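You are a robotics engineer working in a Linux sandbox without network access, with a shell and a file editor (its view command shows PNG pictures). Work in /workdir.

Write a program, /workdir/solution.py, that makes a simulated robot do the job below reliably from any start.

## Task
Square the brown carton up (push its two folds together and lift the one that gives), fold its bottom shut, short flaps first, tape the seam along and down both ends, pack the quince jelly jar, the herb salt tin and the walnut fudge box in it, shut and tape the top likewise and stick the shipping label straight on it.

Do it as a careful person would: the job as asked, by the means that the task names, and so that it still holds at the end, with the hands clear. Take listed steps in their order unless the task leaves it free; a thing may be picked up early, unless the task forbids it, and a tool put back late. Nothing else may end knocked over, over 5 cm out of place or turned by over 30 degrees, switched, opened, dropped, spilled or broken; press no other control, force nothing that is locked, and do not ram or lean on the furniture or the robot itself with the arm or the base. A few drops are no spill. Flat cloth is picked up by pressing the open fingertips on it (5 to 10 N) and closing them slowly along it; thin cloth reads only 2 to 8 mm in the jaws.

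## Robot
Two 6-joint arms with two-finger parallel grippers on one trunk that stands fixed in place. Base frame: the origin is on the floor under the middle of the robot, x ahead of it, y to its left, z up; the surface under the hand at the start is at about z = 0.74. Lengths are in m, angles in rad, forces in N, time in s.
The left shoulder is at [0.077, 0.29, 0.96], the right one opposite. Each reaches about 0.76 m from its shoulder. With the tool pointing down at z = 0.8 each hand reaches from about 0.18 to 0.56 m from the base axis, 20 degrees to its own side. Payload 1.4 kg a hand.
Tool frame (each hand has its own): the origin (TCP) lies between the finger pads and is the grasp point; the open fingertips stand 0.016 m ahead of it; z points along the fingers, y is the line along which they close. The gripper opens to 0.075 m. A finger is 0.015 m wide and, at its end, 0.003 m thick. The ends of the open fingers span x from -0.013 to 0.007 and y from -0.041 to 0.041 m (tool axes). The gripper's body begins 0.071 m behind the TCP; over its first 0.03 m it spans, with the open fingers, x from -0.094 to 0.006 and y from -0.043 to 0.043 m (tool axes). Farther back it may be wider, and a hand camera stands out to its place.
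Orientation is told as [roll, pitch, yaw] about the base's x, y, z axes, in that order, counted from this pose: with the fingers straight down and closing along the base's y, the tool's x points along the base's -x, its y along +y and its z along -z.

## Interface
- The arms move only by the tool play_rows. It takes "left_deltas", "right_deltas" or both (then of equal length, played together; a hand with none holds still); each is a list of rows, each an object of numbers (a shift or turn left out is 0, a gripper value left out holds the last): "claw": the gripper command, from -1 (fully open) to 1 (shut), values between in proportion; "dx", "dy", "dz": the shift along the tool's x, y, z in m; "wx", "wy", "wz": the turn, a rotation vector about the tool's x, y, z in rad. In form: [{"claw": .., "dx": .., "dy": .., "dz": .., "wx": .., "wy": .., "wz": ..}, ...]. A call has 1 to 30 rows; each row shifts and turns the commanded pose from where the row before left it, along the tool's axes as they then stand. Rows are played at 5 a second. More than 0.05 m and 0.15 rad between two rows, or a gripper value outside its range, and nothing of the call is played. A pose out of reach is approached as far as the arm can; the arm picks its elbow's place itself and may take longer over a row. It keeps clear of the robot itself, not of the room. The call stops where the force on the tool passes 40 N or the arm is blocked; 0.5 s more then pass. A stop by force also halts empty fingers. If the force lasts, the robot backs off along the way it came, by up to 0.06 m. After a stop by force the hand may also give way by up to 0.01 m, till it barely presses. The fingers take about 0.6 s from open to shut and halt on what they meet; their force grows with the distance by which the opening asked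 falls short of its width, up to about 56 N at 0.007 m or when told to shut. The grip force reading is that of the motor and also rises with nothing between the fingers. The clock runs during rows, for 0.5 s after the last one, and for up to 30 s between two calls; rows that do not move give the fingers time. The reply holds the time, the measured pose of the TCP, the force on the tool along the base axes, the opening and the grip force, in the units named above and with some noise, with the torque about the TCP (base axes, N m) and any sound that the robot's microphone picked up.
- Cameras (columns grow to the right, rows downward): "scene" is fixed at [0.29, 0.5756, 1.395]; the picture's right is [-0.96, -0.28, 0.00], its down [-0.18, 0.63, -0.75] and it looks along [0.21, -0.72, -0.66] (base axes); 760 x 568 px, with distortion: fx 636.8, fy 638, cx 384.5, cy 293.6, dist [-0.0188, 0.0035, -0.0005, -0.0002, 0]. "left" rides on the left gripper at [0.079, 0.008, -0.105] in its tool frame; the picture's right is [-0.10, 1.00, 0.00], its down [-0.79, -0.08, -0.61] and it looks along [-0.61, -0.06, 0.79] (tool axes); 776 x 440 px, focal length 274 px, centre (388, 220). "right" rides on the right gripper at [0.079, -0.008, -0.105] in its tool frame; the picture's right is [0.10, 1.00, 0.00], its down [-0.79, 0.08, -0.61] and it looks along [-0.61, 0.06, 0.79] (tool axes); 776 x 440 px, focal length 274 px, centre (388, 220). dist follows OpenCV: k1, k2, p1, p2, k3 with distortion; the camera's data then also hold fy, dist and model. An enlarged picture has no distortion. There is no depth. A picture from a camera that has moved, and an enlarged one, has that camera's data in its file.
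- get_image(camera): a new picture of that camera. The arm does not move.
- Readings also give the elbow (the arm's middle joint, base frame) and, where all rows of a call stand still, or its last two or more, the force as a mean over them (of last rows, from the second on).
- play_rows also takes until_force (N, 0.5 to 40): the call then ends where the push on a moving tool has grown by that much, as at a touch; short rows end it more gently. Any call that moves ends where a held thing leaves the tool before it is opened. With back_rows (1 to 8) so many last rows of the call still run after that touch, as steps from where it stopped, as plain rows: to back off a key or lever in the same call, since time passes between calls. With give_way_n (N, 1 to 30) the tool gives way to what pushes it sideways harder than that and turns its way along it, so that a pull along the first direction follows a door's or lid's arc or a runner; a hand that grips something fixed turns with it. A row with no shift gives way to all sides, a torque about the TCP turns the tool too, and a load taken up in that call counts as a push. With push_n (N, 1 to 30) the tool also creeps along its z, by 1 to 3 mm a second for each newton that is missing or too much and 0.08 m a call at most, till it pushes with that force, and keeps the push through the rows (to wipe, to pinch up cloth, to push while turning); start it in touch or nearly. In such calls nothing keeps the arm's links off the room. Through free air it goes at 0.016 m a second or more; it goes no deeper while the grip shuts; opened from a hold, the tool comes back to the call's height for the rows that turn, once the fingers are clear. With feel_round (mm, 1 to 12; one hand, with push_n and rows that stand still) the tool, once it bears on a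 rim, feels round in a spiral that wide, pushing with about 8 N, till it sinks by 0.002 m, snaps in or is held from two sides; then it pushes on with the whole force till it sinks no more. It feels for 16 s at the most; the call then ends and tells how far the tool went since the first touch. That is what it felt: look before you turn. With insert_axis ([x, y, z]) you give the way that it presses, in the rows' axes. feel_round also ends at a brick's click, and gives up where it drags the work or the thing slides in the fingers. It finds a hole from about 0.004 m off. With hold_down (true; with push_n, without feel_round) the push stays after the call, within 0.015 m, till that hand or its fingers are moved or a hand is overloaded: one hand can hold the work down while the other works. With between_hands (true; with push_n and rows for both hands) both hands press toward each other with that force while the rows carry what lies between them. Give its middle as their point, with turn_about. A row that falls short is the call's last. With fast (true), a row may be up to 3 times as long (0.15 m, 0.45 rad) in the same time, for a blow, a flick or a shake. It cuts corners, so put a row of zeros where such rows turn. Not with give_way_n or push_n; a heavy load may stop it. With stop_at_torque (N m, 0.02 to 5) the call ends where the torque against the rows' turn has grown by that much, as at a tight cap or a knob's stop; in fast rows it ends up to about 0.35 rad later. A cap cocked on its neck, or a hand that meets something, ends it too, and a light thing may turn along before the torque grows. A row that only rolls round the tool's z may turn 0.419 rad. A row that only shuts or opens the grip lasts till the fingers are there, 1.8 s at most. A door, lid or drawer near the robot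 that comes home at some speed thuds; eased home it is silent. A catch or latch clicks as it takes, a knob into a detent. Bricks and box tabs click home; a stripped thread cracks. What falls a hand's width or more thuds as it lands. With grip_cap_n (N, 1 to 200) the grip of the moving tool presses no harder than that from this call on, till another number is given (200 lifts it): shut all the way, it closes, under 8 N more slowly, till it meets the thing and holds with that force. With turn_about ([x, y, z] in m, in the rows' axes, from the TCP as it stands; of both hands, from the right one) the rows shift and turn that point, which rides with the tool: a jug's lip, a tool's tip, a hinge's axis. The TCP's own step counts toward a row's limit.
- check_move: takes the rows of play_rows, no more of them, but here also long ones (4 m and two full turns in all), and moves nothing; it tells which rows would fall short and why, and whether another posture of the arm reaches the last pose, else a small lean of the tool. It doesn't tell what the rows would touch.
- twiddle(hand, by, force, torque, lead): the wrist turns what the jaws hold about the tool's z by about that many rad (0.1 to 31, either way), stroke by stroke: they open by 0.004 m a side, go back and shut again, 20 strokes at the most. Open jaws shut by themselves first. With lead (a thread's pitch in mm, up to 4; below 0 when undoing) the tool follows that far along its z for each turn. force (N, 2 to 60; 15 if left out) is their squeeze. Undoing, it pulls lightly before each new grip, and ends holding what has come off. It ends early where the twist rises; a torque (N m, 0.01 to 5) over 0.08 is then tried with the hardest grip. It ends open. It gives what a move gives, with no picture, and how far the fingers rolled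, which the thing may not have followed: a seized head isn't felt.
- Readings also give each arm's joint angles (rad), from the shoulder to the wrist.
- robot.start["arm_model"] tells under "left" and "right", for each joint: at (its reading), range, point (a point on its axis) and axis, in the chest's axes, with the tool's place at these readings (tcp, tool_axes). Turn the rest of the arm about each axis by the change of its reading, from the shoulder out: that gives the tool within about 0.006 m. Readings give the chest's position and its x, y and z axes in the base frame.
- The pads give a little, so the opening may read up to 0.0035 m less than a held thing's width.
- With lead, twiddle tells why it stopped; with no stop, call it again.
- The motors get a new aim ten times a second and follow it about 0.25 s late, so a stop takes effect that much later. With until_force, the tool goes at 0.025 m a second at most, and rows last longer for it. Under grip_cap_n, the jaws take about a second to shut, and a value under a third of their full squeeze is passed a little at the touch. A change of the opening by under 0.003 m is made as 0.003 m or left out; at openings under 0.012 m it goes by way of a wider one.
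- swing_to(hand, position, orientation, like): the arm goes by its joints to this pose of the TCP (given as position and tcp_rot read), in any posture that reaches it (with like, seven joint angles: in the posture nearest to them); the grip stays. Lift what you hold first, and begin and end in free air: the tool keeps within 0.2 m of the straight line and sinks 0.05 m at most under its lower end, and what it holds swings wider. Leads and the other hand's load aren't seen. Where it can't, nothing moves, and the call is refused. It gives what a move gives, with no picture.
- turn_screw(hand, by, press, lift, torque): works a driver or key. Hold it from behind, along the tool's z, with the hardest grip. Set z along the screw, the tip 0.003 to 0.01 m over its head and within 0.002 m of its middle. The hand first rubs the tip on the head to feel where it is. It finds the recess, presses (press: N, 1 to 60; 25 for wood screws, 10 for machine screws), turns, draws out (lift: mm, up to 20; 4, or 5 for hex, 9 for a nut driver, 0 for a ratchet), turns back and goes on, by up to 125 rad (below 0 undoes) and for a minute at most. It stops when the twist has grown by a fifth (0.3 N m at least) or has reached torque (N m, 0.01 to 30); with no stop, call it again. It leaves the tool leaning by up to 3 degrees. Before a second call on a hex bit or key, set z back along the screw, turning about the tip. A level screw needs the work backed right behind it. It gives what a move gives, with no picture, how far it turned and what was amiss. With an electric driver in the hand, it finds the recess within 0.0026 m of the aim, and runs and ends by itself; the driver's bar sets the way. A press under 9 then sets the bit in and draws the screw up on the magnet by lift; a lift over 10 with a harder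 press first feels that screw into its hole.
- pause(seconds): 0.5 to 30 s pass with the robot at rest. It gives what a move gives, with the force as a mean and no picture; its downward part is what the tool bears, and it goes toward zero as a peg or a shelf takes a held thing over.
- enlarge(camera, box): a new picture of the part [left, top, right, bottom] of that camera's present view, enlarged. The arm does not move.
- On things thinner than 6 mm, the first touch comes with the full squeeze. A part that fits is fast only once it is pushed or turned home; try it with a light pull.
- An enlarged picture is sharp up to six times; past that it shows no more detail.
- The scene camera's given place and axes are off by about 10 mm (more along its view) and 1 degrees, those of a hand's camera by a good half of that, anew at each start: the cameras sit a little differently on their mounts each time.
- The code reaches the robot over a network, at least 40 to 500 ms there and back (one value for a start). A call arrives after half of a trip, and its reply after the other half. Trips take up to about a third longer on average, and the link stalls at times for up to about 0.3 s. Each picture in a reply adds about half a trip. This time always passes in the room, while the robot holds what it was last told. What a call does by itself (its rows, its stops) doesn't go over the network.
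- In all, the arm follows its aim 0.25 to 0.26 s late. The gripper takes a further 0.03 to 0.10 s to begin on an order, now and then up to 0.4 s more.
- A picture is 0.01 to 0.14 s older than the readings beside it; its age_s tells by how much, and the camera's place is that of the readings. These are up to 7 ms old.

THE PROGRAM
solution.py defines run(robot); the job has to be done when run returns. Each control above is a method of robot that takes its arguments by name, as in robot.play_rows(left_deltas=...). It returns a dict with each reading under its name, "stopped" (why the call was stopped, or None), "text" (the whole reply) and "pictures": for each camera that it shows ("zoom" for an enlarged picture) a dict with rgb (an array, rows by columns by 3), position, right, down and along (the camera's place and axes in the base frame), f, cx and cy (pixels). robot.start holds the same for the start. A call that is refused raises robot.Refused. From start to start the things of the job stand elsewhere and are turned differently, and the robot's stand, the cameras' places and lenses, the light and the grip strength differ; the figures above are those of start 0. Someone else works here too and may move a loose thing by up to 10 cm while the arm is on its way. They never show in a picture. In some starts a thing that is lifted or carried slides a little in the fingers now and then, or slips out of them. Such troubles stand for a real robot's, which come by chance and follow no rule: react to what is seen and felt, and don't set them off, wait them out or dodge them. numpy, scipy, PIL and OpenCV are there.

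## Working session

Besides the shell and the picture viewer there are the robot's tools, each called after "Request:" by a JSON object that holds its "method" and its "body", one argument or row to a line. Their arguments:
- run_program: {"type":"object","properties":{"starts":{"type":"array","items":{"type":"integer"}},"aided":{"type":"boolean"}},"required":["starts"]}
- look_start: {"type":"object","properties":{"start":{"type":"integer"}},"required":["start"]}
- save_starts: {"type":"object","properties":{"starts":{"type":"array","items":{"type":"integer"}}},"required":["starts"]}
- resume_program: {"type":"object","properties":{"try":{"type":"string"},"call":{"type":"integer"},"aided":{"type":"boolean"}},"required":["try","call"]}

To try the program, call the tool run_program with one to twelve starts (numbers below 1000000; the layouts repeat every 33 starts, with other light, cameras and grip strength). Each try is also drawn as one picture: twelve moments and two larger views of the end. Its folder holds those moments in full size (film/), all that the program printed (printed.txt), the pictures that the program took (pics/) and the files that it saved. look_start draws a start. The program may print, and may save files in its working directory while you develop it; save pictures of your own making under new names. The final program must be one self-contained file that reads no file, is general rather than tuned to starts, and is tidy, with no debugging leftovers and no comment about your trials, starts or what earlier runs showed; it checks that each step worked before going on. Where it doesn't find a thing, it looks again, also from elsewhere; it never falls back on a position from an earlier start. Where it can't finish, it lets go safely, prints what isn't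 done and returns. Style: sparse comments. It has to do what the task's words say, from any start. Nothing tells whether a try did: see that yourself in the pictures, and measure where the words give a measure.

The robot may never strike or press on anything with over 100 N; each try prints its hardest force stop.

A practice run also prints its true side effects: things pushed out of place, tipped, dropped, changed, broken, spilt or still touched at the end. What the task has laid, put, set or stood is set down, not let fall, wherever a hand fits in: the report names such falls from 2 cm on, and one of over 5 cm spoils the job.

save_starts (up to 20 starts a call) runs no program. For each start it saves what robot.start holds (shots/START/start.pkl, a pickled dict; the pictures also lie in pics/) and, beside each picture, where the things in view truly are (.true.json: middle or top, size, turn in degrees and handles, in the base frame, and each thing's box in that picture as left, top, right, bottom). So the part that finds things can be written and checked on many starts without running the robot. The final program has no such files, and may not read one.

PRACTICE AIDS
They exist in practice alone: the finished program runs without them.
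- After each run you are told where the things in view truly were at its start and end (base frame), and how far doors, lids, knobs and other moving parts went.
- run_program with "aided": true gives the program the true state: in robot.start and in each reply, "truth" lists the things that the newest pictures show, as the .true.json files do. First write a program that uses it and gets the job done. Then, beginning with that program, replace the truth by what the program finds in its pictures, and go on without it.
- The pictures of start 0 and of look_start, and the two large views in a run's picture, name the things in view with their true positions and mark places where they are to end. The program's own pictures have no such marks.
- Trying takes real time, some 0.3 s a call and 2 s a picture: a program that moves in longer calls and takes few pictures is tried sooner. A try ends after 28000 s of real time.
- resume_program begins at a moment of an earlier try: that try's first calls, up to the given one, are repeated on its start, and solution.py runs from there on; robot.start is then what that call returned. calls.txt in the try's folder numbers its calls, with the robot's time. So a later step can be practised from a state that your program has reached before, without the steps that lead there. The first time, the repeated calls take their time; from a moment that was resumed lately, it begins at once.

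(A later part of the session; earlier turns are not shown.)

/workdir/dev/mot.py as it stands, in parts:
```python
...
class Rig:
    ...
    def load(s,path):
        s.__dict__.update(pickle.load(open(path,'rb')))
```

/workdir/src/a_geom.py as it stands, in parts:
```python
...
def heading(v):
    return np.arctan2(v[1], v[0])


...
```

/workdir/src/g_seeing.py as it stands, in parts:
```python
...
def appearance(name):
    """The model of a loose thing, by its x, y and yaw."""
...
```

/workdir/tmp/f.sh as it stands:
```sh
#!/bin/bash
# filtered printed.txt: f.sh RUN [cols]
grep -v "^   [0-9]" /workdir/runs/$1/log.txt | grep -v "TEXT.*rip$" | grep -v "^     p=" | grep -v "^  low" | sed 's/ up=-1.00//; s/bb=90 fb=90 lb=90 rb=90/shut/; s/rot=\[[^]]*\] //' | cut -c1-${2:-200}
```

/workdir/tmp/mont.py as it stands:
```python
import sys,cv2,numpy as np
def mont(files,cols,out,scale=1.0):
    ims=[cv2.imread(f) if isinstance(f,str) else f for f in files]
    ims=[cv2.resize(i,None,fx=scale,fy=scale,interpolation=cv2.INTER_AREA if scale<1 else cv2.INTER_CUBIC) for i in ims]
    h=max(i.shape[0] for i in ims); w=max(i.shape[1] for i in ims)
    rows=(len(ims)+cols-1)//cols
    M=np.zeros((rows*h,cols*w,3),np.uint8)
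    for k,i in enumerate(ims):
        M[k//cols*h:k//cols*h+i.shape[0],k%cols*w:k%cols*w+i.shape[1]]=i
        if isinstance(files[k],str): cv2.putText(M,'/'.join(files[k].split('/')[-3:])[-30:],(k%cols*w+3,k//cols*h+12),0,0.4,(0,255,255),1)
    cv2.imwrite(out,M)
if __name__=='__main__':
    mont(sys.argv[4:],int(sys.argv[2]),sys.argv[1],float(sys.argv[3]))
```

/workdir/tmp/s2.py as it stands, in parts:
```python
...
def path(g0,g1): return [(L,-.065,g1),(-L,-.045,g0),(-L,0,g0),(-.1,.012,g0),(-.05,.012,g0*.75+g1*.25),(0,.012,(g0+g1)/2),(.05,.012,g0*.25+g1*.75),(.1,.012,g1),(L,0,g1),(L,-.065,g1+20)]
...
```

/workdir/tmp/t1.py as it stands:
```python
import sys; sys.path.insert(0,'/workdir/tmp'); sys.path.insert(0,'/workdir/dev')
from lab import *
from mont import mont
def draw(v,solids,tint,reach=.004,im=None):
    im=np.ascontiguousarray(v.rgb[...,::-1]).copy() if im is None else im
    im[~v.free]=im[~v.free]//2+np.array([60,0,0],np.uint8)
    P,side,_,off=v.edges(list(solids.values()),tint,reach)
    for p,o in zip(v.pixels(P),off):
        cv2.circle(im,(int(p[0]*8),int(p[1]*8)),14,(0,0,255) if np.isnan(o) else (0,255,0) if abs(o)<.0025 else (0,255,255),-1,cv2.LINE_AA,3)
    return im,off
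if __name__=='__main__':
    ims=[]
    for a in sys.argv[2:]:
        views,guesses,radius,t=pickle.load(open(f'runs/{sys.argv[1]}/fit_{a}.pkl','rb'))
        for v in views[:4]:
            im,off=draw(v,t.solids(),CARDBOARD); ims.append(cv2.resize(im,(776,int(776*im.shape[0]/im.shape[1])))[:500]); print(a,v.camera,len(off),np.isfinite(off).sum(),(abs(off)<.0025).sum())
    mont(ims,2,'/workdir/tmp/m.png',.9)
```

```bash
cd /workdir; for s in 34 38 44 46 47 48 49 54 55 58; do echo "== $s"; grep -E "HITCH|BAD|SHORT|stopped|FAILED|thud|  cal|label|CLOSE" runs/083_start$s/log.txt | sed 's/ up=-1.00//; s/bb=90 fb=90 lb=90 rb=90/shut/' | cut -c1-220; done
```

```text
== 34
  cal 0.60 0.30 [ 0.2  1.1 -0.1  2.3 -0.3  0.9] [ -1   0   4   0 -21] [ 0.1  0.1  0.5 -6.  -0.  -5.4] [  1   0   6 -16   3] flat [442 -71] -110.0 off [-3  0] 0.0
  found box [0 1] jar [ 0 -2] tin [ 0 -1] gun [0 1] label [ 0 -1] table [ 209 -773] 1.0 1.25 2
[131 245s] HITCH the lower flap cannot be pinned
[132 245s] (HITCH the lower flap cannot be pinned) [ 419 -125  746] yaw=-110 up=-0.00 wall=2.0  l:[  18 -124    6] e=[3 4 2] r:[251 -94  38] e=[ 1 -3 -2]
[203 359s] stand_up [ 400 -156  866] yaw=3 wall=48.5  | err=[-1.1 -3.2  0.1] rot=[   0.     0.  -179.1] wall-0.5  slr:0.53/2.5 BAD
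[208 363s] shift_carton? [ 400 -156  866] yaw=3 wall=48.5  | err=[-2.1  0.2  0.1] rot=[   0.     0.  -179.1] wall+1.9 fb+7 slr:0.53/3.0 BAD
  SHORT 495 sweep travel left hand out of reach, approached as far as the arm can
  SHORT 496 sweep travel left hand out of reach, approached as far as the arm can
  SHORT 497 sweep travel left hand out of reach, approached as far as the arm can
[512 904s] HITCH the tin is not to be seen
[513 904s] (HITCH the tin is not to be seen) [ 481 -201  795] yaw=133 wall=92.5  l:[ 513 -134  263] e=[ 3 -2 -2] r:[255   2  -8] e=[2 1 0]
[534 948s] HITCH the tin is not to be seen
[535 948s] (HITCH the tin is not to be seen) [ 481 -201  795] yaw=133 wall=92.5  l:[ 509 -133  264] e=[-1 -1 -1] r:[254   2  -9] e=[ 1  1 -1]
[556 991s] HITCH the tin is not to be seen
[557 991s] (HITCH the tin is not to be seen) [ 481 -201  795] yaw=133 wall=92.5  l:[ 509 -133  264] e=[-2 -1 -1] r:[253   3  -7] e=[0 2 1]
[578 1034s] HITCH the tin is not to be seen
[579 1034s] (HITCH the tin is not to be seen) [ 481 -201  795] yaw=133 wall=92.5  l:[ 509 -133  264] e=[-2 -1 -2] r:[254   2  -8] e=[1 1 0]
FAILED 6 the tin is not to be seen
== 38
  cal 0.53 0.29 [-0.2  1.2 -1.  -1.1  0.6  1.5] [ 0  2  0 -8 -8] [-0.2  0.2  0.8 -1.2 -3.  -0.6] [  0  -2   4  -7 -17] flat [ 518 -192] -63.0 off [-3  1] 0.2
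  found box [-1 -2] jar [-1 -1] tin [1 0] gun [2 0] label [-3 -3] table [ 311 -831] 1.0 1.27 3
  TEXT 192 stopped in row 16 (left hand): the held thing left the tool; the commanded pose is now the measured one
[192 333s] HITCH the arm was stopped (stopped in row 16 (left hand): the held thing left the tool; the commanded pose is now the measured one)
[193 333s] (HITCH the arm was stopped (stopped in row 16 (left hand): the held thing left the tool; the commanded pose is now the measured one)) [ 428 -173  865] yaw=133 wall=89.7 bb=-5 lb=44 rb=47 ft=14 l:[ 83 -31  14] 
  TEXT 219 stopped in row 4 (left hand): the held thing left the tool; the commanded pose is now the measured one
[219 374s] HITCH the arm was stopped (stopped in row 4 (left hand): the held thing left the tool; the commanded pose is now the measured one)
[220 374s] (HITCH the arm was stopped (stopped in row 4 (left hand): the held thing left the tool; the commanded pose is now the measured one)) [ 423 -183  866] yaw=138 wall=88.6 bb=-5 lb=42 rb=54 bt=6 ft=3 l:[ 79 -34  1
  TEXT 243 stopped in row 4 (left hand): the held thing left the tool; the commanded pose is now the measured one
[243 411s] HITCH the arm was stopped (stopped in row 4 (left hand): the held thing left the tool; the commanded pose is now the measured one)
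[244 411s] (HITCH the arm was stopped (stopped in row 4 (left hand): the held thing left the tool; the commanded pose is now the measured one)) [ 421 -192  866] yaw=149 wall=87.3 bb=-5 lb=40 rb=56 bt=6 ft=4 l:[ 75 -42  1
FAILED 3 the arm was stopped (stopped in row 4 (left hand): the held thing left the tool; the commanded pose is now the measured one)
== 44
  cal 0.55 0.28 [ 0.1  1.5 -0.7  2.   1.4 -2.1] [ -4   1   1  -4 -30] [-0.1 -0.1  0.9 -5.6 -2.8 -2.9] [  4  -1   4 -13  -5] flat [ 408 -155] -63.0 off [ 0 -1] 0.3
  found box [ 0 -3] jar [-1 -2] tin [-2 -1] gun [1 2] label [-1 -2] table [ 221 -773] 1.0 1.25 3
[120 224s] slide_flat [ 439 -137  752] yaw=-75 up=-0.00 wall=6.5  | err=[ 6.2  2.5 -6. ] rot=[-0.1 -0.   0.6] wall-4.5  slr:0.53/1.3 BAD
[133 248s] HITCH the carton is not to be seen as it should stand
[134 248s] (HITCH the carton is not to be seen as it should stand) [ 439 -137  752] yaw=-75 up=0.00 wall=6.5  l:[  23 -140   34] e=[ 1 -1 -1] r:[257 -60  41] e=[1 4 1]
FAILED 2 the carton is not to be seen as it should stand
== 46
  cal 0.45 0.28 [ 0.1  1.7 -1.8 -2.1  0.7  2.1] [ 0  2  4 -2 -8] [ 0.2  0.3  0.8  0.4 -1.2  2.1] [  0  -2   4  -3 -12] flat [ 438 -148] -116.0 off [-2 -1] 0.5
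  found box [2 1] jar [2 0] tin [2 1] gun [-2  0] label [ 2 -1] table [ 266 -826] 1.0 1.27 3
[301 444s] turn_over [ 425 -186  795] yaw=107 wall=91.9  | err=[ 1.1 -1.3 71.5] rot=[-0.   0.  -1.3] wall-2.7 bb+90 lb+91 rb+90 fb+89 bt-93 lt-92 ft-89 slr:0.58/2.2 BAD
[545 817s] stick_label [ 485 -202  795] yaw=132 wall=91.1 shut | err=[-0.2  0.2 -0.2] rot=[ 0.  -0.  -0.3] wall+0.5  sl:0.74/2.1 
[548 824s] take_label label at [544  44] moved [-1  2] err [1. 1.] -0.6 tilt 0 1
  label sl [-0.9 -2.1 -0.4 -1.  -1.6  6.8] 0.83 [1.7 2.1 2.1] true [ 0 -2  0] -1.4 24
[559 839s] stick_label [ 485 -202  795] yaw=132 wall=91.1 shut | err=[-0.3  2.2 -0.3] rot=[-0.   0.  -0.6] wall+0.9  sl:0.82/1.8 
  label slr [ 1.6 -1.2 -0.5 -0.   0.  -0. ] 0.53 [0.7 0.7 1. ] true [ 1 -1  1] 0.0 0
  label slrr [ 1.7 -1.3 -0.4 -0.   0.  -0. ] 0.60 [0.5 0.6 0.9] true [ 1 -1  1] 0.0 0
  label slrrr [ 1.8 -1.2 -0.4  0.   0.  -0. ] 0.67 [0.5 0.5 0.8] true [ 1 -1  1] 0.0 0
== 47
  cal 0.57 0.26 [-0.3  1.6 -0.9  2.1  0.2 -1.3] [ -1   0  -2  -8 -17] [-0.3 -0.1  0.8 -0.6 -3.4 -2.7] [  1   0   4 -13  -5] flat [435 -75] -79.0 off [-3 -1] 0.1
  found box [1 0] jar [-1  0] tin [-2  1] gun [3 2] label [-1  2] table [ 260 -780] 1.0 1.27 3
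  TEXT 104 stopped in row 4 (right hand): the held thing left the tool; the commanded pose is now the measured one
[541 897s] stick_label [ 483 -202  795] yaw=134 wall=91.1 bb=90 lb=90 | err=[-0.5 -0.9 -0.2] rot=[ 0.  -0.   0.3] wall+0.7  sl:0.68/2.1 
[544 906s] take_label label at [587 167] moved [ 0 -1] err [-1.4  0.7] 0.2 tilt 0 1
  label sl [ 0.4 -1.2 -0.3  0.3  4.6  3.4] 0.60 [1.8 2.3 2.9] true [ 3  1 -1] -4.3 28
  label slr [ 3.9  2.7 -1.  -1.   5.3 -1. ] 0.57 [0.9 0.8 1.4] true [2 0 1] -4.3 28
  label slrr [3.8 1.2 0.2 0.3 3.6 5.3] 0.57 [0.7 0.7 1.1] true [2 0 1] -4.3 27
[561 939s] stick_label [ 483 -202  795] yaw=134 wall=91.1 shut | err=[ 1.3  1.1 -0.3] rot=[-0.   0.   0.5] wall+0.7  sl:0.82/2.0 
  label slr [-2.3 -0.2 -0.   0.   0.  -0. ] 0.54 [0.8 0.8 1.3] true [-3 -1  1] -0.5 0
  label slrr [-1.3  0.7  0.1 -0.   0.  -0. ] 0.68 [0.6 0.6 1. ] true [-3 -1  1] -0.5 0
== 48
  cal 0.51 0.28 [ 0.1  0.5 -0.   1.7 -0.8 -3.8] [  3   1   4   0 -10] [ 0.3 -0.1  0.5 -4.5  1.6  0. ] [-3 -1  5 -7 -6] flat [ 485 -131] -116.0 off [-3 -2] -0.3
  found box [1 0] jar [1 0] tin [1 0] gun [-2  1] label [-1 -3] table [ 293 -826] 0.0 1.27 3
[556 880s] stick_label [ 488 -206  795] yaw=132 wall=91.0 bb=90 lb=90 | err=[-0.5 -0.2 -0.3] rot=[-0.   0.  -0.1] wall+0.7  sl:0.70/2.0 
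[559 889s] take_label label at [613  68] moved [0 4] err [-0.6  1.6] -0.2 tilt 0 1
  label sl [ 0.1 -2.4 -2.3 -5.5  6.8  7.2] 0.66 [1.  1.6 2.1] true [ 0  2 -7] -4.9 28
[569 903s] stick_label [ 488 -206  795] yaw=132 wall=91.0 shut | err=[-0.4 -0.  -0.3] rot=[-0.   0.  -0.3] wall+0.6  sl:0.79/1.9 
  label slr [-4.5 -0.9  1.  -0.   0.  -0. ] 0.61 [0.7 0.7 1. ] true [-4  0  1] 1.2 0
== 49
  cal 0.43 0.24 [-0.5  1.4 -1.2 -2.2 -2.1 -3.5] [  2   2   3   0 -10] [-0.4  0.5  0.4 -1.2 -1.7  0.9] [ -2  -2   4  -2 -10] flat [ 499 -200] -99.0 off [-5 -2] 0.2
  found box [3 1] jar [2 0] tin [4 2] gun [-3  1] label [2 1] table [ 248 -872] 0.0 1.2599999999999998 2
[173 298s] HITCH a flap is not between the fingers
[174 298s] (HITCH a flap is not between the fingers) [ 444 -203  866] yaw=130 wall=87.1 bb=-6 lb=78 rb=81 l:[101 -95  54] e=[-1 -2  2] r:[-19   8  50] e=[0 0 7]
[564 930s] stick_label [ 485 -203  795] yaw=133 wall=91.1 shut | err=[ 0.7  0.6 -0.2] rot=[-0.  -0.  -0.3] wall-0.0  sl:0.67/2.4 
[567 939s] take_label label at [548  38] moved [-1  0] err [1.2 0.4] -0.4 tilt 0 1
  label sl [-2.5  4.  -0.7  0.1  5.7  7.9] 0.65 [1.6 1.9 1.6] true [ 0  0 -6] -2.9 23
[576 953s] stick_label [ 485 -203  795] yaw=133 wall=91.1 shut | err=[ 0.3  0.5 -0.2] rot=[-0.   0.  -0.5] wall+0.3  sl:0.85/2.1 
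  label slr [ 7.1 -6.4  0.3 -0.  -0.  -0. ] 0.54 [0.7 0.7 1. ] true [ 6 -7  1] 0.8 0
  label slrr [ 7.2 -6.3  0.6  0.   0.  -0. ] 0.61 [0.6 0.6 0.9] true [ 6 -7  1] 0.8 0
== 54
  cal 0.67 0.28 [ 0.1  1.4 -0.1 -5.3  0.7  0.3] [ -1   1   2  -8 -14] [ 0.   0.4  0.5 -2.  -1.4 -3.7] [  1  -1   5  -9 -11] flat [417 -23] -62.0 off [-2 -2] 0.7
  found box [3 1] jar [3 0] tin [2 0] gun [-1  0] label [ 0 -1] table [ 250 -727] 0.0 1.25 5
[286 435s] turn_over [ 418 -184  795] yaw=112 wall=90.5  | err=[-1.2  0.5 71.5] rot=[-0.   0.  -0.8] wall-0.9 bb+90 lb+91 rb+90 fb+89 lt-92 rt-91 ft-91 slr:0.62/2.0 BAD
[535 812s] stick_label [ 485 -203  795] yaw=133 wall=90.6 bb=90 lb=90 | err=[-1.   0.6 -0.2] rot=[ 0.  -0.  -0.7] wall+0.3  sl:0.69/2.3 
[538 819s] take_label label at [560 208] moved [0 3] err [0.2 1.6] -0.2 tilt 0 1
  label sl [ 0.8  0.9  3.3 -0.6 -1.8 -3. ] 0.29 [3.2 5.3 6.2] true [-1 -1 -6] -4.2 27
  label slr [-6.3 -0.6 -4.2  2.8  5.3 -4.3] 0.54 [1.  1.  1.5] true [-2 -2 -5] -5.2 27
  label slrr [-2.  -3.3 -1.4 -5.2  4.8  6.8] 0.70 [0.7 0.7 1.1] true [-3 -2 -4] -5.2 27
[555 850s] stick_label [ 485 -203  795] yaw=132 wall=90.6 shut | err=[-2.5 -1.2 -0.3] rot=[-0.   0.   0.2] wall+0.3  sl:0.84/2.2 
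  label slr [-1.1 -1.4  0.  -0.   0.   0. ] 0.59 [0.7 0.7 1. ] true [ 0 -1  1] 1.0 0
  label slrr [-1.2 -1.1  0.2  0.   0.   0. ] 0.70 [0.5 0.6 0.8] true [ 0 -1  1] 1.0 0
== 55
  cal 0.55 0.26 [ 0.5  1.  -0.6 -1.2  0.6  1.1] [  3   2   1  -8 -13] [ 0.6  0.5 -0.2 -2.1  2.1 -1.2] [ -3  -2   7  -9 -10] flat [ 473 -129] -62.0 off [-5 -1] -0.7
  found box [ 0 -2] jar [0 0] tin [-1 -1] gun [4 2] label [-2 -1] table [ 288 -822] 0.0 1.25 3
[115 201s] HITCH the lower flap cannot be pinned
[116 201s] (HITCH the lower flap cannot be pinned) [ 510 -190  746] yaw=-72 up=0.00 wall=2.0  l:[  24 -127    3] e=[2 0 0] r:[252 -74  36] e=[-2 -3 -3]
[597 918s] stick_label [ 480 -200  795] yaw=132 wall=92.2  | err=[ 1.2  1.4 -0.3] rot=[-0.   0.   0.3] wall+0.8  sl:0.67/2.1 
[600 927s] take_label label at [608  90] moved [0 2] err [-1.7  1.1] 1.0 tilt 0 1
  label sl [ 3.5  0.5 -0.6  1.2 -0.  -4.2] 0.39 [2.6 4.1 5.7] true [-1  1 -7] -4.6 28
  label slr [-0.3 -4.  -4.4  1.6  3.  -4.4] 0.49 [1.1 1.2 1.6] true [-1  0 -7] -4.6 28
  label slrr [ 1.1 -0.9  0.5 -5.6  5.9  5.7] 0.66 [0.7 0.7 1.1] true [-1 -1 -7] -4.6 28
[616 958s] stick_label [ 480 -200  795] yaw=133 wall=92.2 shut | err=[ 1.  -0.2 -0.3] rot=[-0.   0.   0.5] wall+0.5  sl:0.86/2.1 
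  label slr [-1.5 -0.1 -0.9 -0.   0.  -0. ] 0.54 [0.7 0.7 1. ] true [-3  0  1] -1.7 0
  label slrr [-1.2 -0.1 -1.  -0.   0.  -0. ] 0.64 [0.5 0.6 0.9] true [-3  0  1] -1.7 0
== 58
  cal 0.51 0.32 [-0.   1.1 -0.8  5.   0.8  3.6] [ -2   1   1   0 -19] [-0.1  0.3 -0.1  0.9 -2.  -0.8] [ 2 -1  5 -8 -7] flat [444 -52] -59.0 off [-2 -1] 0.6
  found box [2 1] jar [1 0] tin [ 3 -1] gun [-2  1] label [-1 -2] table [ 251 -774] 0.0 1.2599999999999998 4
[424 665s] HITCH the short flaps do not go down
[425 665s] (HITCH the short flaps do not go down) [ 483 -206  795] yaw=134 wall=92.3 fb=3 lb=99 rb=100 l:[ 80 -72  54] e=[-2  1  1] r:[ 3 30 14] e=[ 2  7 25]
[554 853s] stick_label [ 485 -205  795] yaw=134 wall=91.9 bb=90 lb=90 | err=[-0.8  0.2 -0.3] rot=[-0.   0.  -0.4] wall+0.4  sl:0.64/2.0 
[557 862s] take_label label at [596 132] moved [2 0] err [ 1.  -1.2] -0.6 tilt 0 1
  label sl [-2.2 -8.4 -5.5  5.2  1.2 -1.3] 0.72 [1.3 1.8 2.2] true [-2 -1 -2] -0.1 25
[568 878s] stick_label [ 485 -205  795] yaw=134 wall=91.9 shut | err=[-0.6  0.4 -0.2] rot=[ 0.  -0.  -0.9] wall+0.5  sl:0.69/1.9 
  label slr [ 0.9  8.3  5.8  0.   0.  -0. ] 0.64 [0.7 0.6 1.1] true [2 9 1] 6.6 0
```

View /workdir/runs/083_start46/film.png

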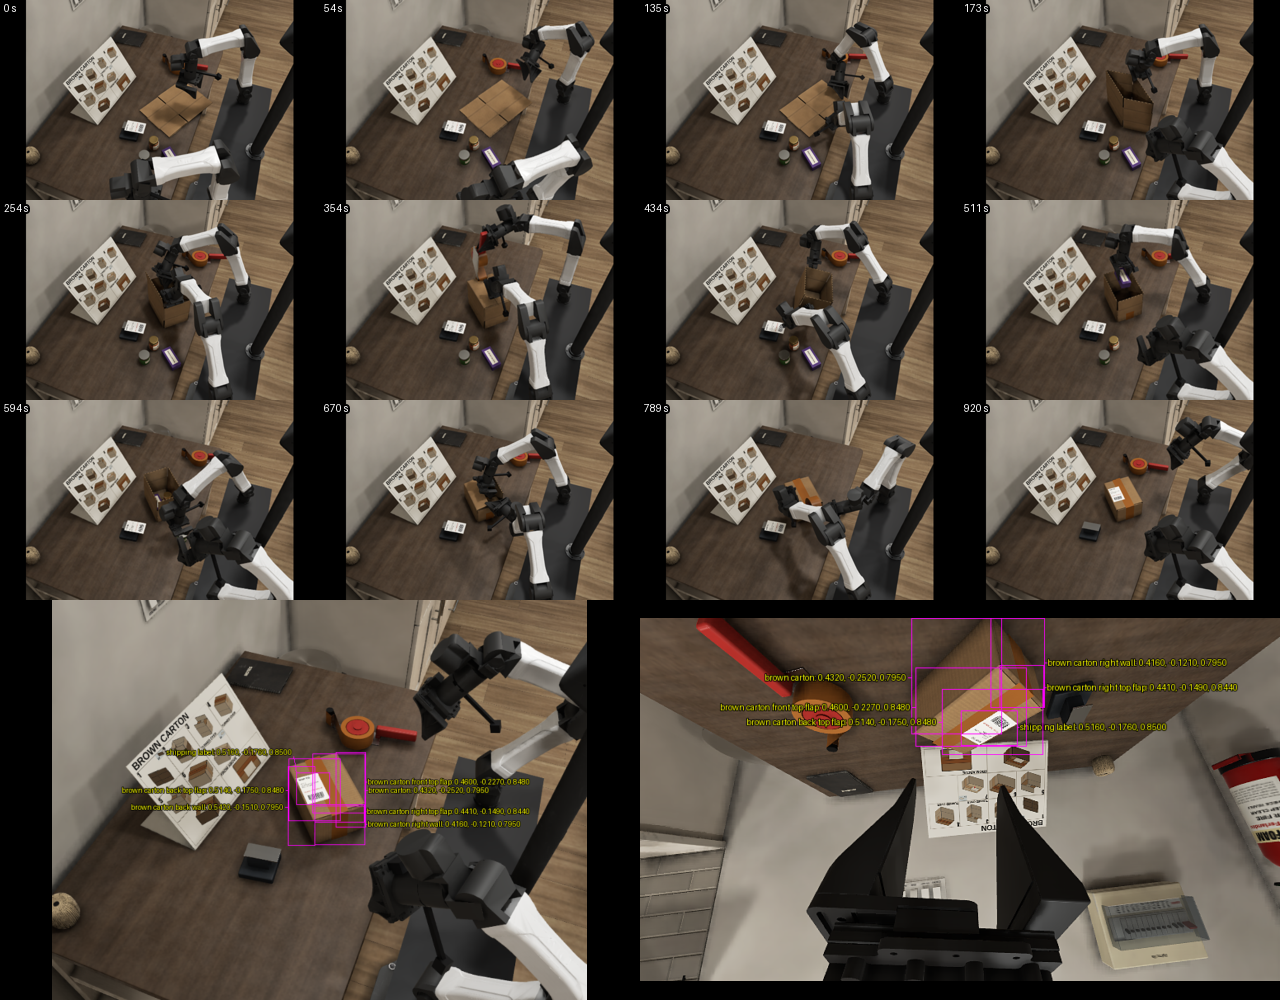

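```bash
cd /workdir; bash tmp/f.sh 083_start34 230 | sed -n '3,36p'; echo ...; bash tmp/f.sh 083_start34 200 | tail -22 | head -12; ls runs/083_start34/see_*
```

```text
MARK s0 call 45
[47 120s] pick_up gun at [ 395 -403] moved [ 4 -6] err [ 4.5 -4.8] 0.3 tilt 0 1
[56 133s] put_down gun at [ 355 -588] moved [15 -8] err [ 1.2 -3.8] 0.2 tilt 0 1
MARK s1 call 56
[58 149s] pick_up box at [278 196] moved [ 2 -3] err [ 2.2 -2.1] -0.2 tilt 0 1
[68 166s] put_down box at [265 283] moved [-5  3] err [0.4 0.3] 0.1 tilt 0 1
[70 168s] pick_up jar at [414 128] moved [1 0] err [ 1.  -2.1] -0.0 tilt 0 1
[80 185s] put_down jar at [504 280] moved [-6  0] err [ 1.1 -0.5] -0.0 tilt 0 1
[84 190s] slide_flat? [ 418 -139  746] yaw=-110 up=-0.00 wall=2.0  | err=[-0.2 -1.6 -0.2] wall+0.0  slr:0.81/1.1 
[94 202s] slide_flat [ 404 -111  746] yaw=-109 up=-0.00 wall=2.0  | err=[-1.  -1.5 -0.2] wall+0.0  slr:0.57/1.4 
[101 213s] open_up? [ 404 -110  746] yaw=-109 up=-0.00 wall=2.0  | err=[-1.3 -1.  -0.2] wall+0.0  slr:0.47/1.5 slrr:0.66/1.0 
[106 218s] (pin -0.1240 0.0026) [ 405 -111  746] yaw=-109 up=-0.00 wall=2.0  l:[  25 -124    6] e=[2 2 2] r:[257 -77  39] e=[ 0 -2 -1]
[111 223s] (pin -0.1215 0.0028) [ 407 -113  746] yaw=-109 up=-0.00 wall=2.0  l:[  23 -124    6] e=[2 2 2] r:[256 -79  39] e=[ 0 -2 -1]
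[116 229s] (pin -0.1187 0.0028) [ 410 -116  746] yaw=-109 up=0.00 wall=2.0  l:[  22 -124    6] e=[3 3 2] r:[255 -83  39] e=[ 0 -3 -1]
[121 234s] (pin -0.1159 0.0023) [ 412 -118  746] yaw=-109 up=0.00 wall=2.0  l:[  21 -124    6] e=[2 3 2] r:[254 -86  39] e=[ 0 -3 -1]
[126 239s] (pin -0.1136 0.0063) [ 414 -121  746] yaw=-109 up=-0.00 wall=2.0  l:[  20 -124    6] e=[2 4 2] r:[252 -89  39] e=[ 0 -3 -1]
[131 245s] (pin -0.1073 0.0028) [ 419 -125  746] yaw=-110 up=-0.00 wall=2.0  l:[  18 -124    6] e=[3 4 2] r:[251 -94  38] e=[ 1 -3 -2]
[131 245s] HITCH the lower flap cannot be pinned
[132 245s] (HITCH the lower flap cannot be pinned) [ 419 -125  746] yaw=-110 up=-0.00 wall=2.0  l:[  18 -124    6] e=[3 4 2] r:[251 -94  38] e=[ 1 -3 -2]
[146 268s] persist [ 419 -126  746] yaw=-110 up=0.00 wall=2.0  | err=[-0.4 -1.4 -0.3] wall+0.0  slr:0.50/1.1 slrr:0.61/0.9 
[150 286s] slide_flat? [ 419 -125  746] yaw=-110 up=0.00 wall=2.0  | err=[-0.1  0.4 -0.2] wall+0.0  slr:0.75/1.3 
[160 298s] slide_flat [ 410 -127  746] yaw=-119 up=-0.00 wall=2.0  | err=[-1.7  0.2 -0.2] wall+0.0  slr:0.71/1.3 
[164 303s] open_up? [ 410 -127  746] yaw=-119 up=-0.00 wall=2.0  | err=[-2.7  2.2 -0.2] wall+0.0  slr:0.69/1.2 
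[169 308s] (pin -0.1240 0.0016) [ 410 -127  746] yaw=-119 up=0.00 wall=2.0  l:[  25 -126    5] e=[2 2 1] r:[257 -74  39] e=[ 0  0 -1]
[174 315s] (touch) [ 411 -127  746] yaw=-119 up=0.00 wall=2.0  l:[  26 -127    5] e=[3 2 1] r:[257 -73  13] e=[8 1 8]
[176 318s] (20) [ 421 -116  764] yaw=-117 up=-0.00 wall=16.3  l:[  29 -128    5] e=[-4  5  1] r:[251 -75  46] e=[ 3  7 -2]
[178 322s] (opened) [461 -40 816] yaw=-117 up=0.02 wall=97.0  l:[  32 -128    6] e=[-7  5  1] r:[ 98 -81 133] e=[ 0 -1  3]
[180 325s] (eased) [433 -98 791] yaw=-117 up=-0.00 wall=40.5  l:[  31 -128    5] e=[-7  5  1] r:[231 -82 145] e=[ 0  1 -2]
[183 328s] (unpinned) [433 -99 791] yaw=-117 up=0.00 wall=40.1  l:[  37 -166   38] e=[ 0  0 -2] r:[231 -84 147] e=[1 1 0]
[187 333s] open_up [433 -99 790] yaw=-117 up=-0.00 wall=40.1  | err=[-2.1  3.3 -2.3] wall-2.1  slr:0.68/1.6 
MARK half call 187
[191 341s] stand_up? [433 -99 791] yaw=-117 up=0.00 wall=40.1  | err=[ 1.6  0.7 -0.3] wall-0.0 fb-8 slr:0.59/1.6 
[197 354s] (stood) [ 415 -158  873] yaw=176 wall=48.9  l:[ 228 -421  151] e=[ 0 -2  3] r:[ 9 56 40] e=[ 1 -3  6]
[199 357s] (let go) [ 400 -156  866] yaw=3 wall=48.5  l:[-145  429  197] e=[0 2 3] r:[  6 -67  35] e=[ 2 -2 -2]
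...
[477 812s] (stowed) [ 481 -201  795] yaw=133 wall=92.5  l:[ 513 -133  263] e=[ 3 -1 -2] r:[  6  23 -42] e=[6 0 6]
[482 823s] pick_up tin at [386 230] moved [2 1] err [1.6 0.1] -0.0 tilt 0 1
  SHORT 495 sweep travel left hand out of reach, approached as far as the arm can
  TEXT 495 left hand out of reach, approached as far as the arm can: row 17 (row 17: the arm would meet the robot's body; short by 0.006 m and 0.087 rad)
  SHORT 496 sweep travel left hand out of reach, approached as far as the arm can
  TEXT 496 left hand out of reach, approached as far as the arm can: row 1 (row 1: the arm would meet the robot's body; short by 0.009 m and 0.122 rad)
  SHORT 497 sweep travel left hand out of reach, approached as far as the arm can
  TEXT 497 left hand out of reach, approached as far as the arm can: row 1 (row 1: the arm would meet the robot's body; short by 0.01 m and 0.14 rad)
[502 873s] put_down tin at [308 -17] moved [-2  3] err [-0.7 -0.5] -0.0 tilt 0 4
[512 904s] HITCH the tin is not to be seen
[513 904s] (HITCH the tin is not to be seen) [ 481 -201  795] yaw=133 wall=92.5  l:[ 513 -134  263] e=[ 3 -2 -2] r:[255   2  -8] e=[2 1 0]
[524 918s] persist [ 481 -201  795] yaw=133 wall=92.5  | err=[ 0.9 -1.2 -0.3] wall-0.6  slr:0.67/1.8 
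runs/083_start34/see_047.pkl
runs/083_start34/see_056.pkl
runs/083_start34/see_058.pkl
runs/083_start34/see_068.pkl
runs/083_start34/see_070.pkl
runs/083_start34/see_080.pkl
runs/083_start34/see_301.pkl
runs/083_start34/see_359.pkl
runs/083_start34/see_420.pkl
runs/083_start34/see_431.pkl
runs/083_start34/see_434.pkl
runs/083_start34/see_450.pkl
runs/083_start34/see_461.pkl
runs/083_start34/see_464.pkl
runs/083_start34/see_482.pkl
runs/083_start34/see_502.pkl
runs/083_start34/see_512.pkl
runs/083_start34/see_534.pkl
runs/083_start34/see_556.pkl
runs/083_start34/see_578.pkl
```

```bash
cd /workdir; echo 38; bash tmp/f.sh 083_start38 210 | sed -n '/MARK s2/,$p' | head -40; echo 55; bash tmp/f.sh 083_start55 200 | grep -E "pin|touch|\(20\)"; echo others; for s in 38 46 47 48 49 54 58; do bash tmp/f.sh 083_start$s 200 | grep -E "\(pin|touch|\(20\)" | sed "s/^/$s /; s/yaw.*wall/w/"; done
```

```text
38
MARK s2 call 148
[153 276s] shift_carton? [ 424 -179  866] yaw=132 wall=88.2 bb=-5 fb=-5 | err=[-0.  -0.9  0.1] wall+0.2  slr:0.67/2.4 
[161 286s] shift_carton [ 437 -176  866] yaw=135 wall=87.9 bb=-4 fb=-5 | err=[ 0.5 -1.4  0.1] wall+0.2  slr:0.68/2.3 
[165 291s] fold_short_flaps? [ 437 -176  866] yaw=135 wall=87.9 bb=-4 fb=-5 | err=[ 1.5 -1.1  0.1] wall+0.0  slr:0.77/1.9 
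[175 309s] (bent) [ 449 -158  864] yaw=135 wall=86.6 bb=-15 fb=-7 lb=80 rb=76 ft=16 l:[45 17  9] e=[-19  -5  54] r:[-77  -4   4] e=[ -1 -26  48]
[180 313s] fold_short_flaps [ 434 -167  866] yaw=133 wall=89.7 bb=-5 fb=-5 lb=46 rb=44 bt=-4 | err=[-0.1 -2.3  0.2] wall+0.5 lb+35 rb+37 slr:0.69/2.0 
MARK short0 call 180
[184 318s] pinch_end? [ 434 -167  866] yaw=133 wall=89.7 bb=-5 fb=-5 lb=46 rb=44 bt=-4 ft=5 | err=[ 0.1 -1.9  0.2] wall+0.7 lb+38 rb+37 slr:0.64/2.3 
[191 329s] (held) [ 431 -166  866] yaw=132 wall=89.1 bb=-5 fb=-5 lb=48 rb=45 bt=-4 ft=5 l:[ 76 -82  56] e=[-1 -1  3] r:[-1 40  0] e=[ 3  8 11]
  TEXT 192 stopped in row 16 (left hand): the held thing left the tool; the commanded pose is now the measured one
[192 333s] HITCH the arm was stopped (stopped in row 16 (left hand): the held thing left the tool; the commanded pose is now the measured one)
[193 333s] (HITCH the arm was stopped (stopped in row 16 (left hand): the held thing left the tool; the commanded pose is now the measured one)) [ 428 -173  865] yaw=133 wall=89.7 bb=-5 lb=44 rb=47 ft=14 l:[ 83
[204 350s] persist [ 428 -173  866] yaw=133 wall=89.7 bb=-5 lb=43 rb=44 ft=6 | err=[-0.  -1.5  0.3] wall-0.2 rb+37 lb+41 slr:0.65/1.7 
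[208 356s] pinch_end? [ 428 -173  866] yaw=133 wall=89.7 bb=-5 lb=43 rb=44 ft=6 | err=[-0.1 -1.2  0.2] wall-0.4 rb+37 lb+43 slr:0.65/1.9 
[216 368s] (held) [ 424 -173  866] yaw=132 wall=88.3 bb=-5 lb=42 rb=46 ft=6 l:[ 75 -79  54] e=[-1  0  0] r:[-3 26 -1] e=[ 2  5 10]
[218 372s] (rolled) [ 406 -194  864] yaw=137 wall=90.0 bb=-5 fb=4 lb=42 rb=47 bt=20 l:[ 77 -69  59] e=[  2 -12  51] r:[-8 31 -4] e=[-7 38  5]
  TEXT 219 stopped in row 4 (left hand): the held thing left the tool; the commanded pose is now the measured one
[219 374s] HITCH the arm was stopped (stopped in row 4 (left hand): the held thing left the tool; the commanded pose is now the measured one)
[220 374s] (HITCH the arm was stopped (stopped in row 4 (left hand): the held thing left the tool; the commanded pose is now the measured one)) [ 423 -183  866] yaw=138 wall=88.6 bb=-5 lb=42 rb=54 bt=6 ft=3 l:[
[231 390s] persist [ 424 -183  866] yaw=138 wall=88.3 bb=-5 lb=42 rb=44 bt=6 ft=3 | err=[ 0.  -0.1  0.2] wall-0.4 rb+37 lb+44 bt-6 slr:0.60/1.8 
[235 396s] pinch_end? [ 424 -183  866] yaw=138 wall=88.3 bb=-5 lb=42 rb=44 bt=6 ft=3 | err=[-0.1 -1.   0.2] wall-0.4 rb+37 lb+44 bt-6 slr:0.66/1.8 
[240 405s] (held) [ 420 -183  866] yaw=137 wall=86.1 bb=-5 fb=-5 lb=41 rb=48 bt=6 ft=4 l:[ 71 -81  54] e=[-2  1  0] r:[-2 31 -1] e=[ 1  5 10]
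[242 409s] (rolled) [ 412 -202  866] yaw=141 wall=89.8 bb=-5 fb=4 lb=40 rb=50 bt=20 ft=4 l:[ 77 -68  59] e=[  0 -18  54] r:[-9 36 -3] e=[-13  33   7]
  TEXT 243 stopped in row 4 (left hand): the held thing left the tool; the commanded pose is now the measured one
[243 411s] HITCH the arm was stopped (stopped in row 4 (left hand): the held thing left the tool; the commanded pose is now the measured one)
[244 411s] (HITCH the arm was stopped (stopped in row 4 (left hand): the held thing left the tool; the commanded pose is now the measured one)) [ 421 -192  866] yaw=149 wall=87.3 bb=-5 lb=40 rb=56 bt=6 ft=4 l:[
[255 428s] persist [ 422 -193  866] yaw=149 wall=86.9 bb=-5 lb=40 rb=44 bt=6 ft=4 | err=[ 0.1 -0.4  0.2] wall+0.2 rb+37 lb+46 slr:0.59/1.9 
FAILED 3 the arm was stopped (stopped in row 4 (left hand): the held thing left the tool; the commanded pose is now the measured one)
55
[90 176s] (pin -0.1240 -0.0024) [ 510 -190  746] yaw=-72 up=0.00 wall=2.0  l:[  26 -122    7] e=[4 1 3] r:[253 -71  39] e=[-1 -1 -1]
[95 181s] (pin -0.1265 0.0018) [ 510 -190  746] yaw=-72 up=0.00 wall=2.0  l:[  26 -126    6] e=[ 4 -1  2] r:[253 -72  38] e=[-1 -2 -1]
[100 186s] (pin -0.1247 -0.0044) [ 510 -189  746] yaw=-72 up=0.00 wall=2.0  l:[  30 -123   12] e=[8 0 8] r:[253 -73  38] e=[-2 -2 -2]
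[105 191s] (pin -0.1291 0.0056) [ 510 -189  746] yaw=-72 up=0.00 wall=2.0  l:[  24 -129    3] e=[ 2 -1 -1] r:[253 -73  37] e=[-2 -3 -2]
[110 196s] (pin -0.1236 -0.0044) [ 510 -190  746] yaw=-72 up=0.00 wall=2.0  l:[  29 -123   12] e=[7 0 8] r:[253 -73  37] e=[-2 -3 -3]
[115 201s] (pin -0.1280 0.0041) [ 510 -190  746] yaw=-72 up=0.00 wall=2.0  l:[  24 -127    3] e=[2 0 0] r:[252 -74  36] e=[-2 -3 -3]
[115 201s] HITCH the lower flap cannot be pinned
[116 201s] (HITCH the lower flap cannot be pinned) [ 510 -190  746] yaw=-72 up=0.00 wall=2.0  l:[  24 -127    3] e=[2 0 0] r:[252 -74  36] e=[-2 -3 -3]
[136 230s] (pin -0.1240 0.0026) [ 510 -190  746] yaw=-72 up=0.00 wall=2.0  l:[  22 -127    5] e=[ 1 -3  1] r:[259 -70  40] e=[1 0 0]
[141 235s] (pin -0.1215 -0.0007) [ 510 -190  746] yaw=-72 up=0.00 wall=2.0  l:[  24 -124    6] e=[ 3 -3  2] r:[259 -70  40] e=[2 0 0]
[146 242s] (touch) [ 510 -189  746] yaw=-72 up=0.00 wall=2.0  l:[  25 -123    7] e=[ 3 -1  3] r:[253 -71  11] e=[ 6 -2  6]
[148 244s] (20) [ 510 -181  766] yaw=-71 up=-0.00 wall=18.3  l:[  25 -123    7] e=[2 0 3] r:[248 -71  49] e=[8 4 1]
[155 254s] (unpinned) [ 506 -161  796] yaw=-70 up=0.00 wall=45.6  l:[  26 -159   40] e=[2 0 0] r:[218 -81 147] e=[ 1 -1  0]
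[227 355s] pinch_end? [ 436 -180  866] yaw=131 wall=87.3 fb=-7 lb=81 rb=82 | err=[ 2.  -0.1  0.2] wall-0.3  slr:0.84/2.4 
[248 383s] pinch_end? [ 436 -178  866] yaw=131 wall=88.4 fb=44 lb=88 rb=85 | err=[2.  0.5 0.1] wall+0.2  slr:0.74/2.1 
[481 744s] pinch_end? [ 482 -201  795] yaw=133 wall=92.6 lb=86 rb=72 | err=[ 1.9  1.2 -0.2] wall+0.1  slr:0.82/1.9 
[500 770s] pinch_end? [ 479 -200  795] yaw=132 wall=92.6 fb=44 lb=86 rb=88 | err=[ 2.3  1.5 -0.2] wall-0.0  slr:0.84/2.0 
others
38 [93 188s] (pin -0.1240 -0.0019) [ 545 -238  746] w=2.0  l:[  28 -124    3] e=[ 2  0 -1] r:[262 -71  38] e=[-1 -2 -2]
38 [98 193s] (pin -0.1260 -0.0004) [ 545 -238  746] w=2.0  l:[  28 -125    3] e=[ 2  0 -1] r:[261 -72  37] e=[-1 -2 -3]
38 [103 200s] (touch) [ 545 -238  746] w=2.0  l:[  28 -124    4] e=[3 1 0] r:[252 -71   9] e=[ 1 -1  4]
38 [105 202s] (20) [ 547 -230  766] w=18.0  l:[  29 -124    4] e=[1 3 0] r:[246 -70  48] e=[3 5 0]
46 [65 129s] (pin -0.1240 -0.0012) [ 405 -213  746] w=2.0  l:[  24 -125    5] e=[2 0 1] r:[256 -74  38] e=[ 0 -1 -1]
46 [70 135s] (touch) [ 405 -213  746] w=2.0  l:[  24 -122    7] e=[3 2 3] r:[256 -72   9] e=[8 1 5]
46 [72 138s] (20) [ 413 -206  764] w=16.4  l:[  25 -122    7] e=[-1  5  3] r:[249 -73  44] e=[ 6  6 -3]
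47 [80 159s] (pin -0.1240 0.0003) [ 448 -147  746] w=2.0  l:[  22 -126    1] e=[ 0 -2 -2] r:[254 -72  40] e=[-2 -2  0]
47 [85 166s] (touch) [ 448 -147  746] w=2.0  l:[  23 -126    2] e=[ 1 -2 -2] r:[251 -69   8] e=[3 1 4]
47 [87 168s] (20) [ 448 -140  768] w=19.6  l:[  23 -126    2] e=[-1 -1 -2] r:[242 -70  48] e=[3 5 0]
48 [87 171s] (pin -0.1240 -0.0014) [ 454 -196  746] w=2.0  l:[  26 -125    6] e=[3 0 2] r:[256 -73  36] e=[ 0  0 -4]
48 [94 179s] (touch) [ 454 -196  746] w=2.0  l:[  26 -123    6] e=[3 2 2] r:[264 -74  10] e=[15 -1  5]
48 [96 182s] (20) [ 459 -190  764] w=16.1  l:[  26 -123    6] e=[1 4 2] r:[246 -75  43] e=[ 4  2 -4]
49 [90 173s] (pin -0.1240 -0.0022) [ 475 -271  746] w=2.0  l:[  25 -124    5] e=[5 0 1] r:[257 -75  40] e=[ 0 -1  0]
49 [95 178s] (pin -0.1262 -0.0002) [ 475 -271  746] w=2.0  l:[  26 -126    5] e=[6 0 1] r:[257 -76  39] e=[ 0 -1 -1]
49 [101 186s] (touch) [ 475 -271  746] w=2.0  l:[  25 -126    6] e=[6 1 2] r:[248 -74   9] e=[2 0 4]
49 [103 189s] (20) [ 477 -265  768] w=19.4  l:[  26 -126    5] e=[4 2 2] r:[240 -74  47] e=[ 2  2 -1]
54 [76 146s] (pin -0.1240 0.0001) [451 -87 746] w=2.0  l:[  20 -126    6] e=[-1 -1  2] r:[254 -76  39] e=[-2 -2 -1]
54 [81 152s] (touch) [451 -87 746] w=2.0  l:[  21 -127    6] e=[ 1 -2  3] r:[247 -75   9] e=[ 0 -1  4]
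54 [83 155s] (20) [450 -82 768] w=19.2  l:[  21 -127    7] e=[ 0 -2  3] r:[239 -75  48] e=[2 1 0]
58 [79 153s] (pin -0.1240 -0.0017) [ 481 -114  746] w=2.0  l:[  22 -125    4] e=[0 0 0] r:[253 -77  39] e=[-3 -3 -1]
58 [84 157s] (pin -0.1257 -0.0012) [ 481 -114  746] w=2.0  l:[  21 -125    4] e=[-1  1  0] r:[253 -77  38] e=[-4 -3 -2]
58 [89 164s] (touch) [ 481 -114  746] w=2.0  l:[  22 -127    3] e=[-1 -1  0] r:[249 -72   8] e=[1 1 3]
58 [91 166s] (20) [ 479 -107  765] w=17.1  l:[  22 -128    3] e=[-4  0  0] r:[244 -72  46] e=[ 3  4 -2]
```

```bash
cd /workdir; cat > tmp/s1.py <<'E'
"""views of a see_N.pkl with the true outline: python tmp/s1.py RUN NNN..."""
import sys; sys.path.insert(0,'/workdir/tmp'); sys.path.insert(0,'/workdir/dev')
from t1 import *
ims=[]
for a in sys.argv[2:]:
    views,name,before,T=pickle.load(open(f'runs/{sys.argv[1]}/see_{a}.pkl','rb')); T=before if T is None else T
    x=np.r_[T[:2,3],heading(T[:3,0])]
    for v in views[:6]:
        im=None
        for solids,tint in appearance(name)(x): im,off=draw(v,dict(enumerate(solids)),tint,im=im); print(a,v.camera,len(off),np.isfinite(off).sum(),(abs(off)<.0025).sum())
        ims.append(cv2.resize(im,(776,int(776*im.shape[0]/im.shape[1])))[:500])
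mont(ims,2,'/workdir/tmp/m.png',.9)
E
python tmp/s1.py 083_start34 512
```

```text
512 right 48 19 17
512 right 47 1 1
512 scene 48 31 28
512 scene 46 19 19
512 right 48 3 1
512 right 38 0 0
512 right 48 16 14
512 right 38 8 7
```

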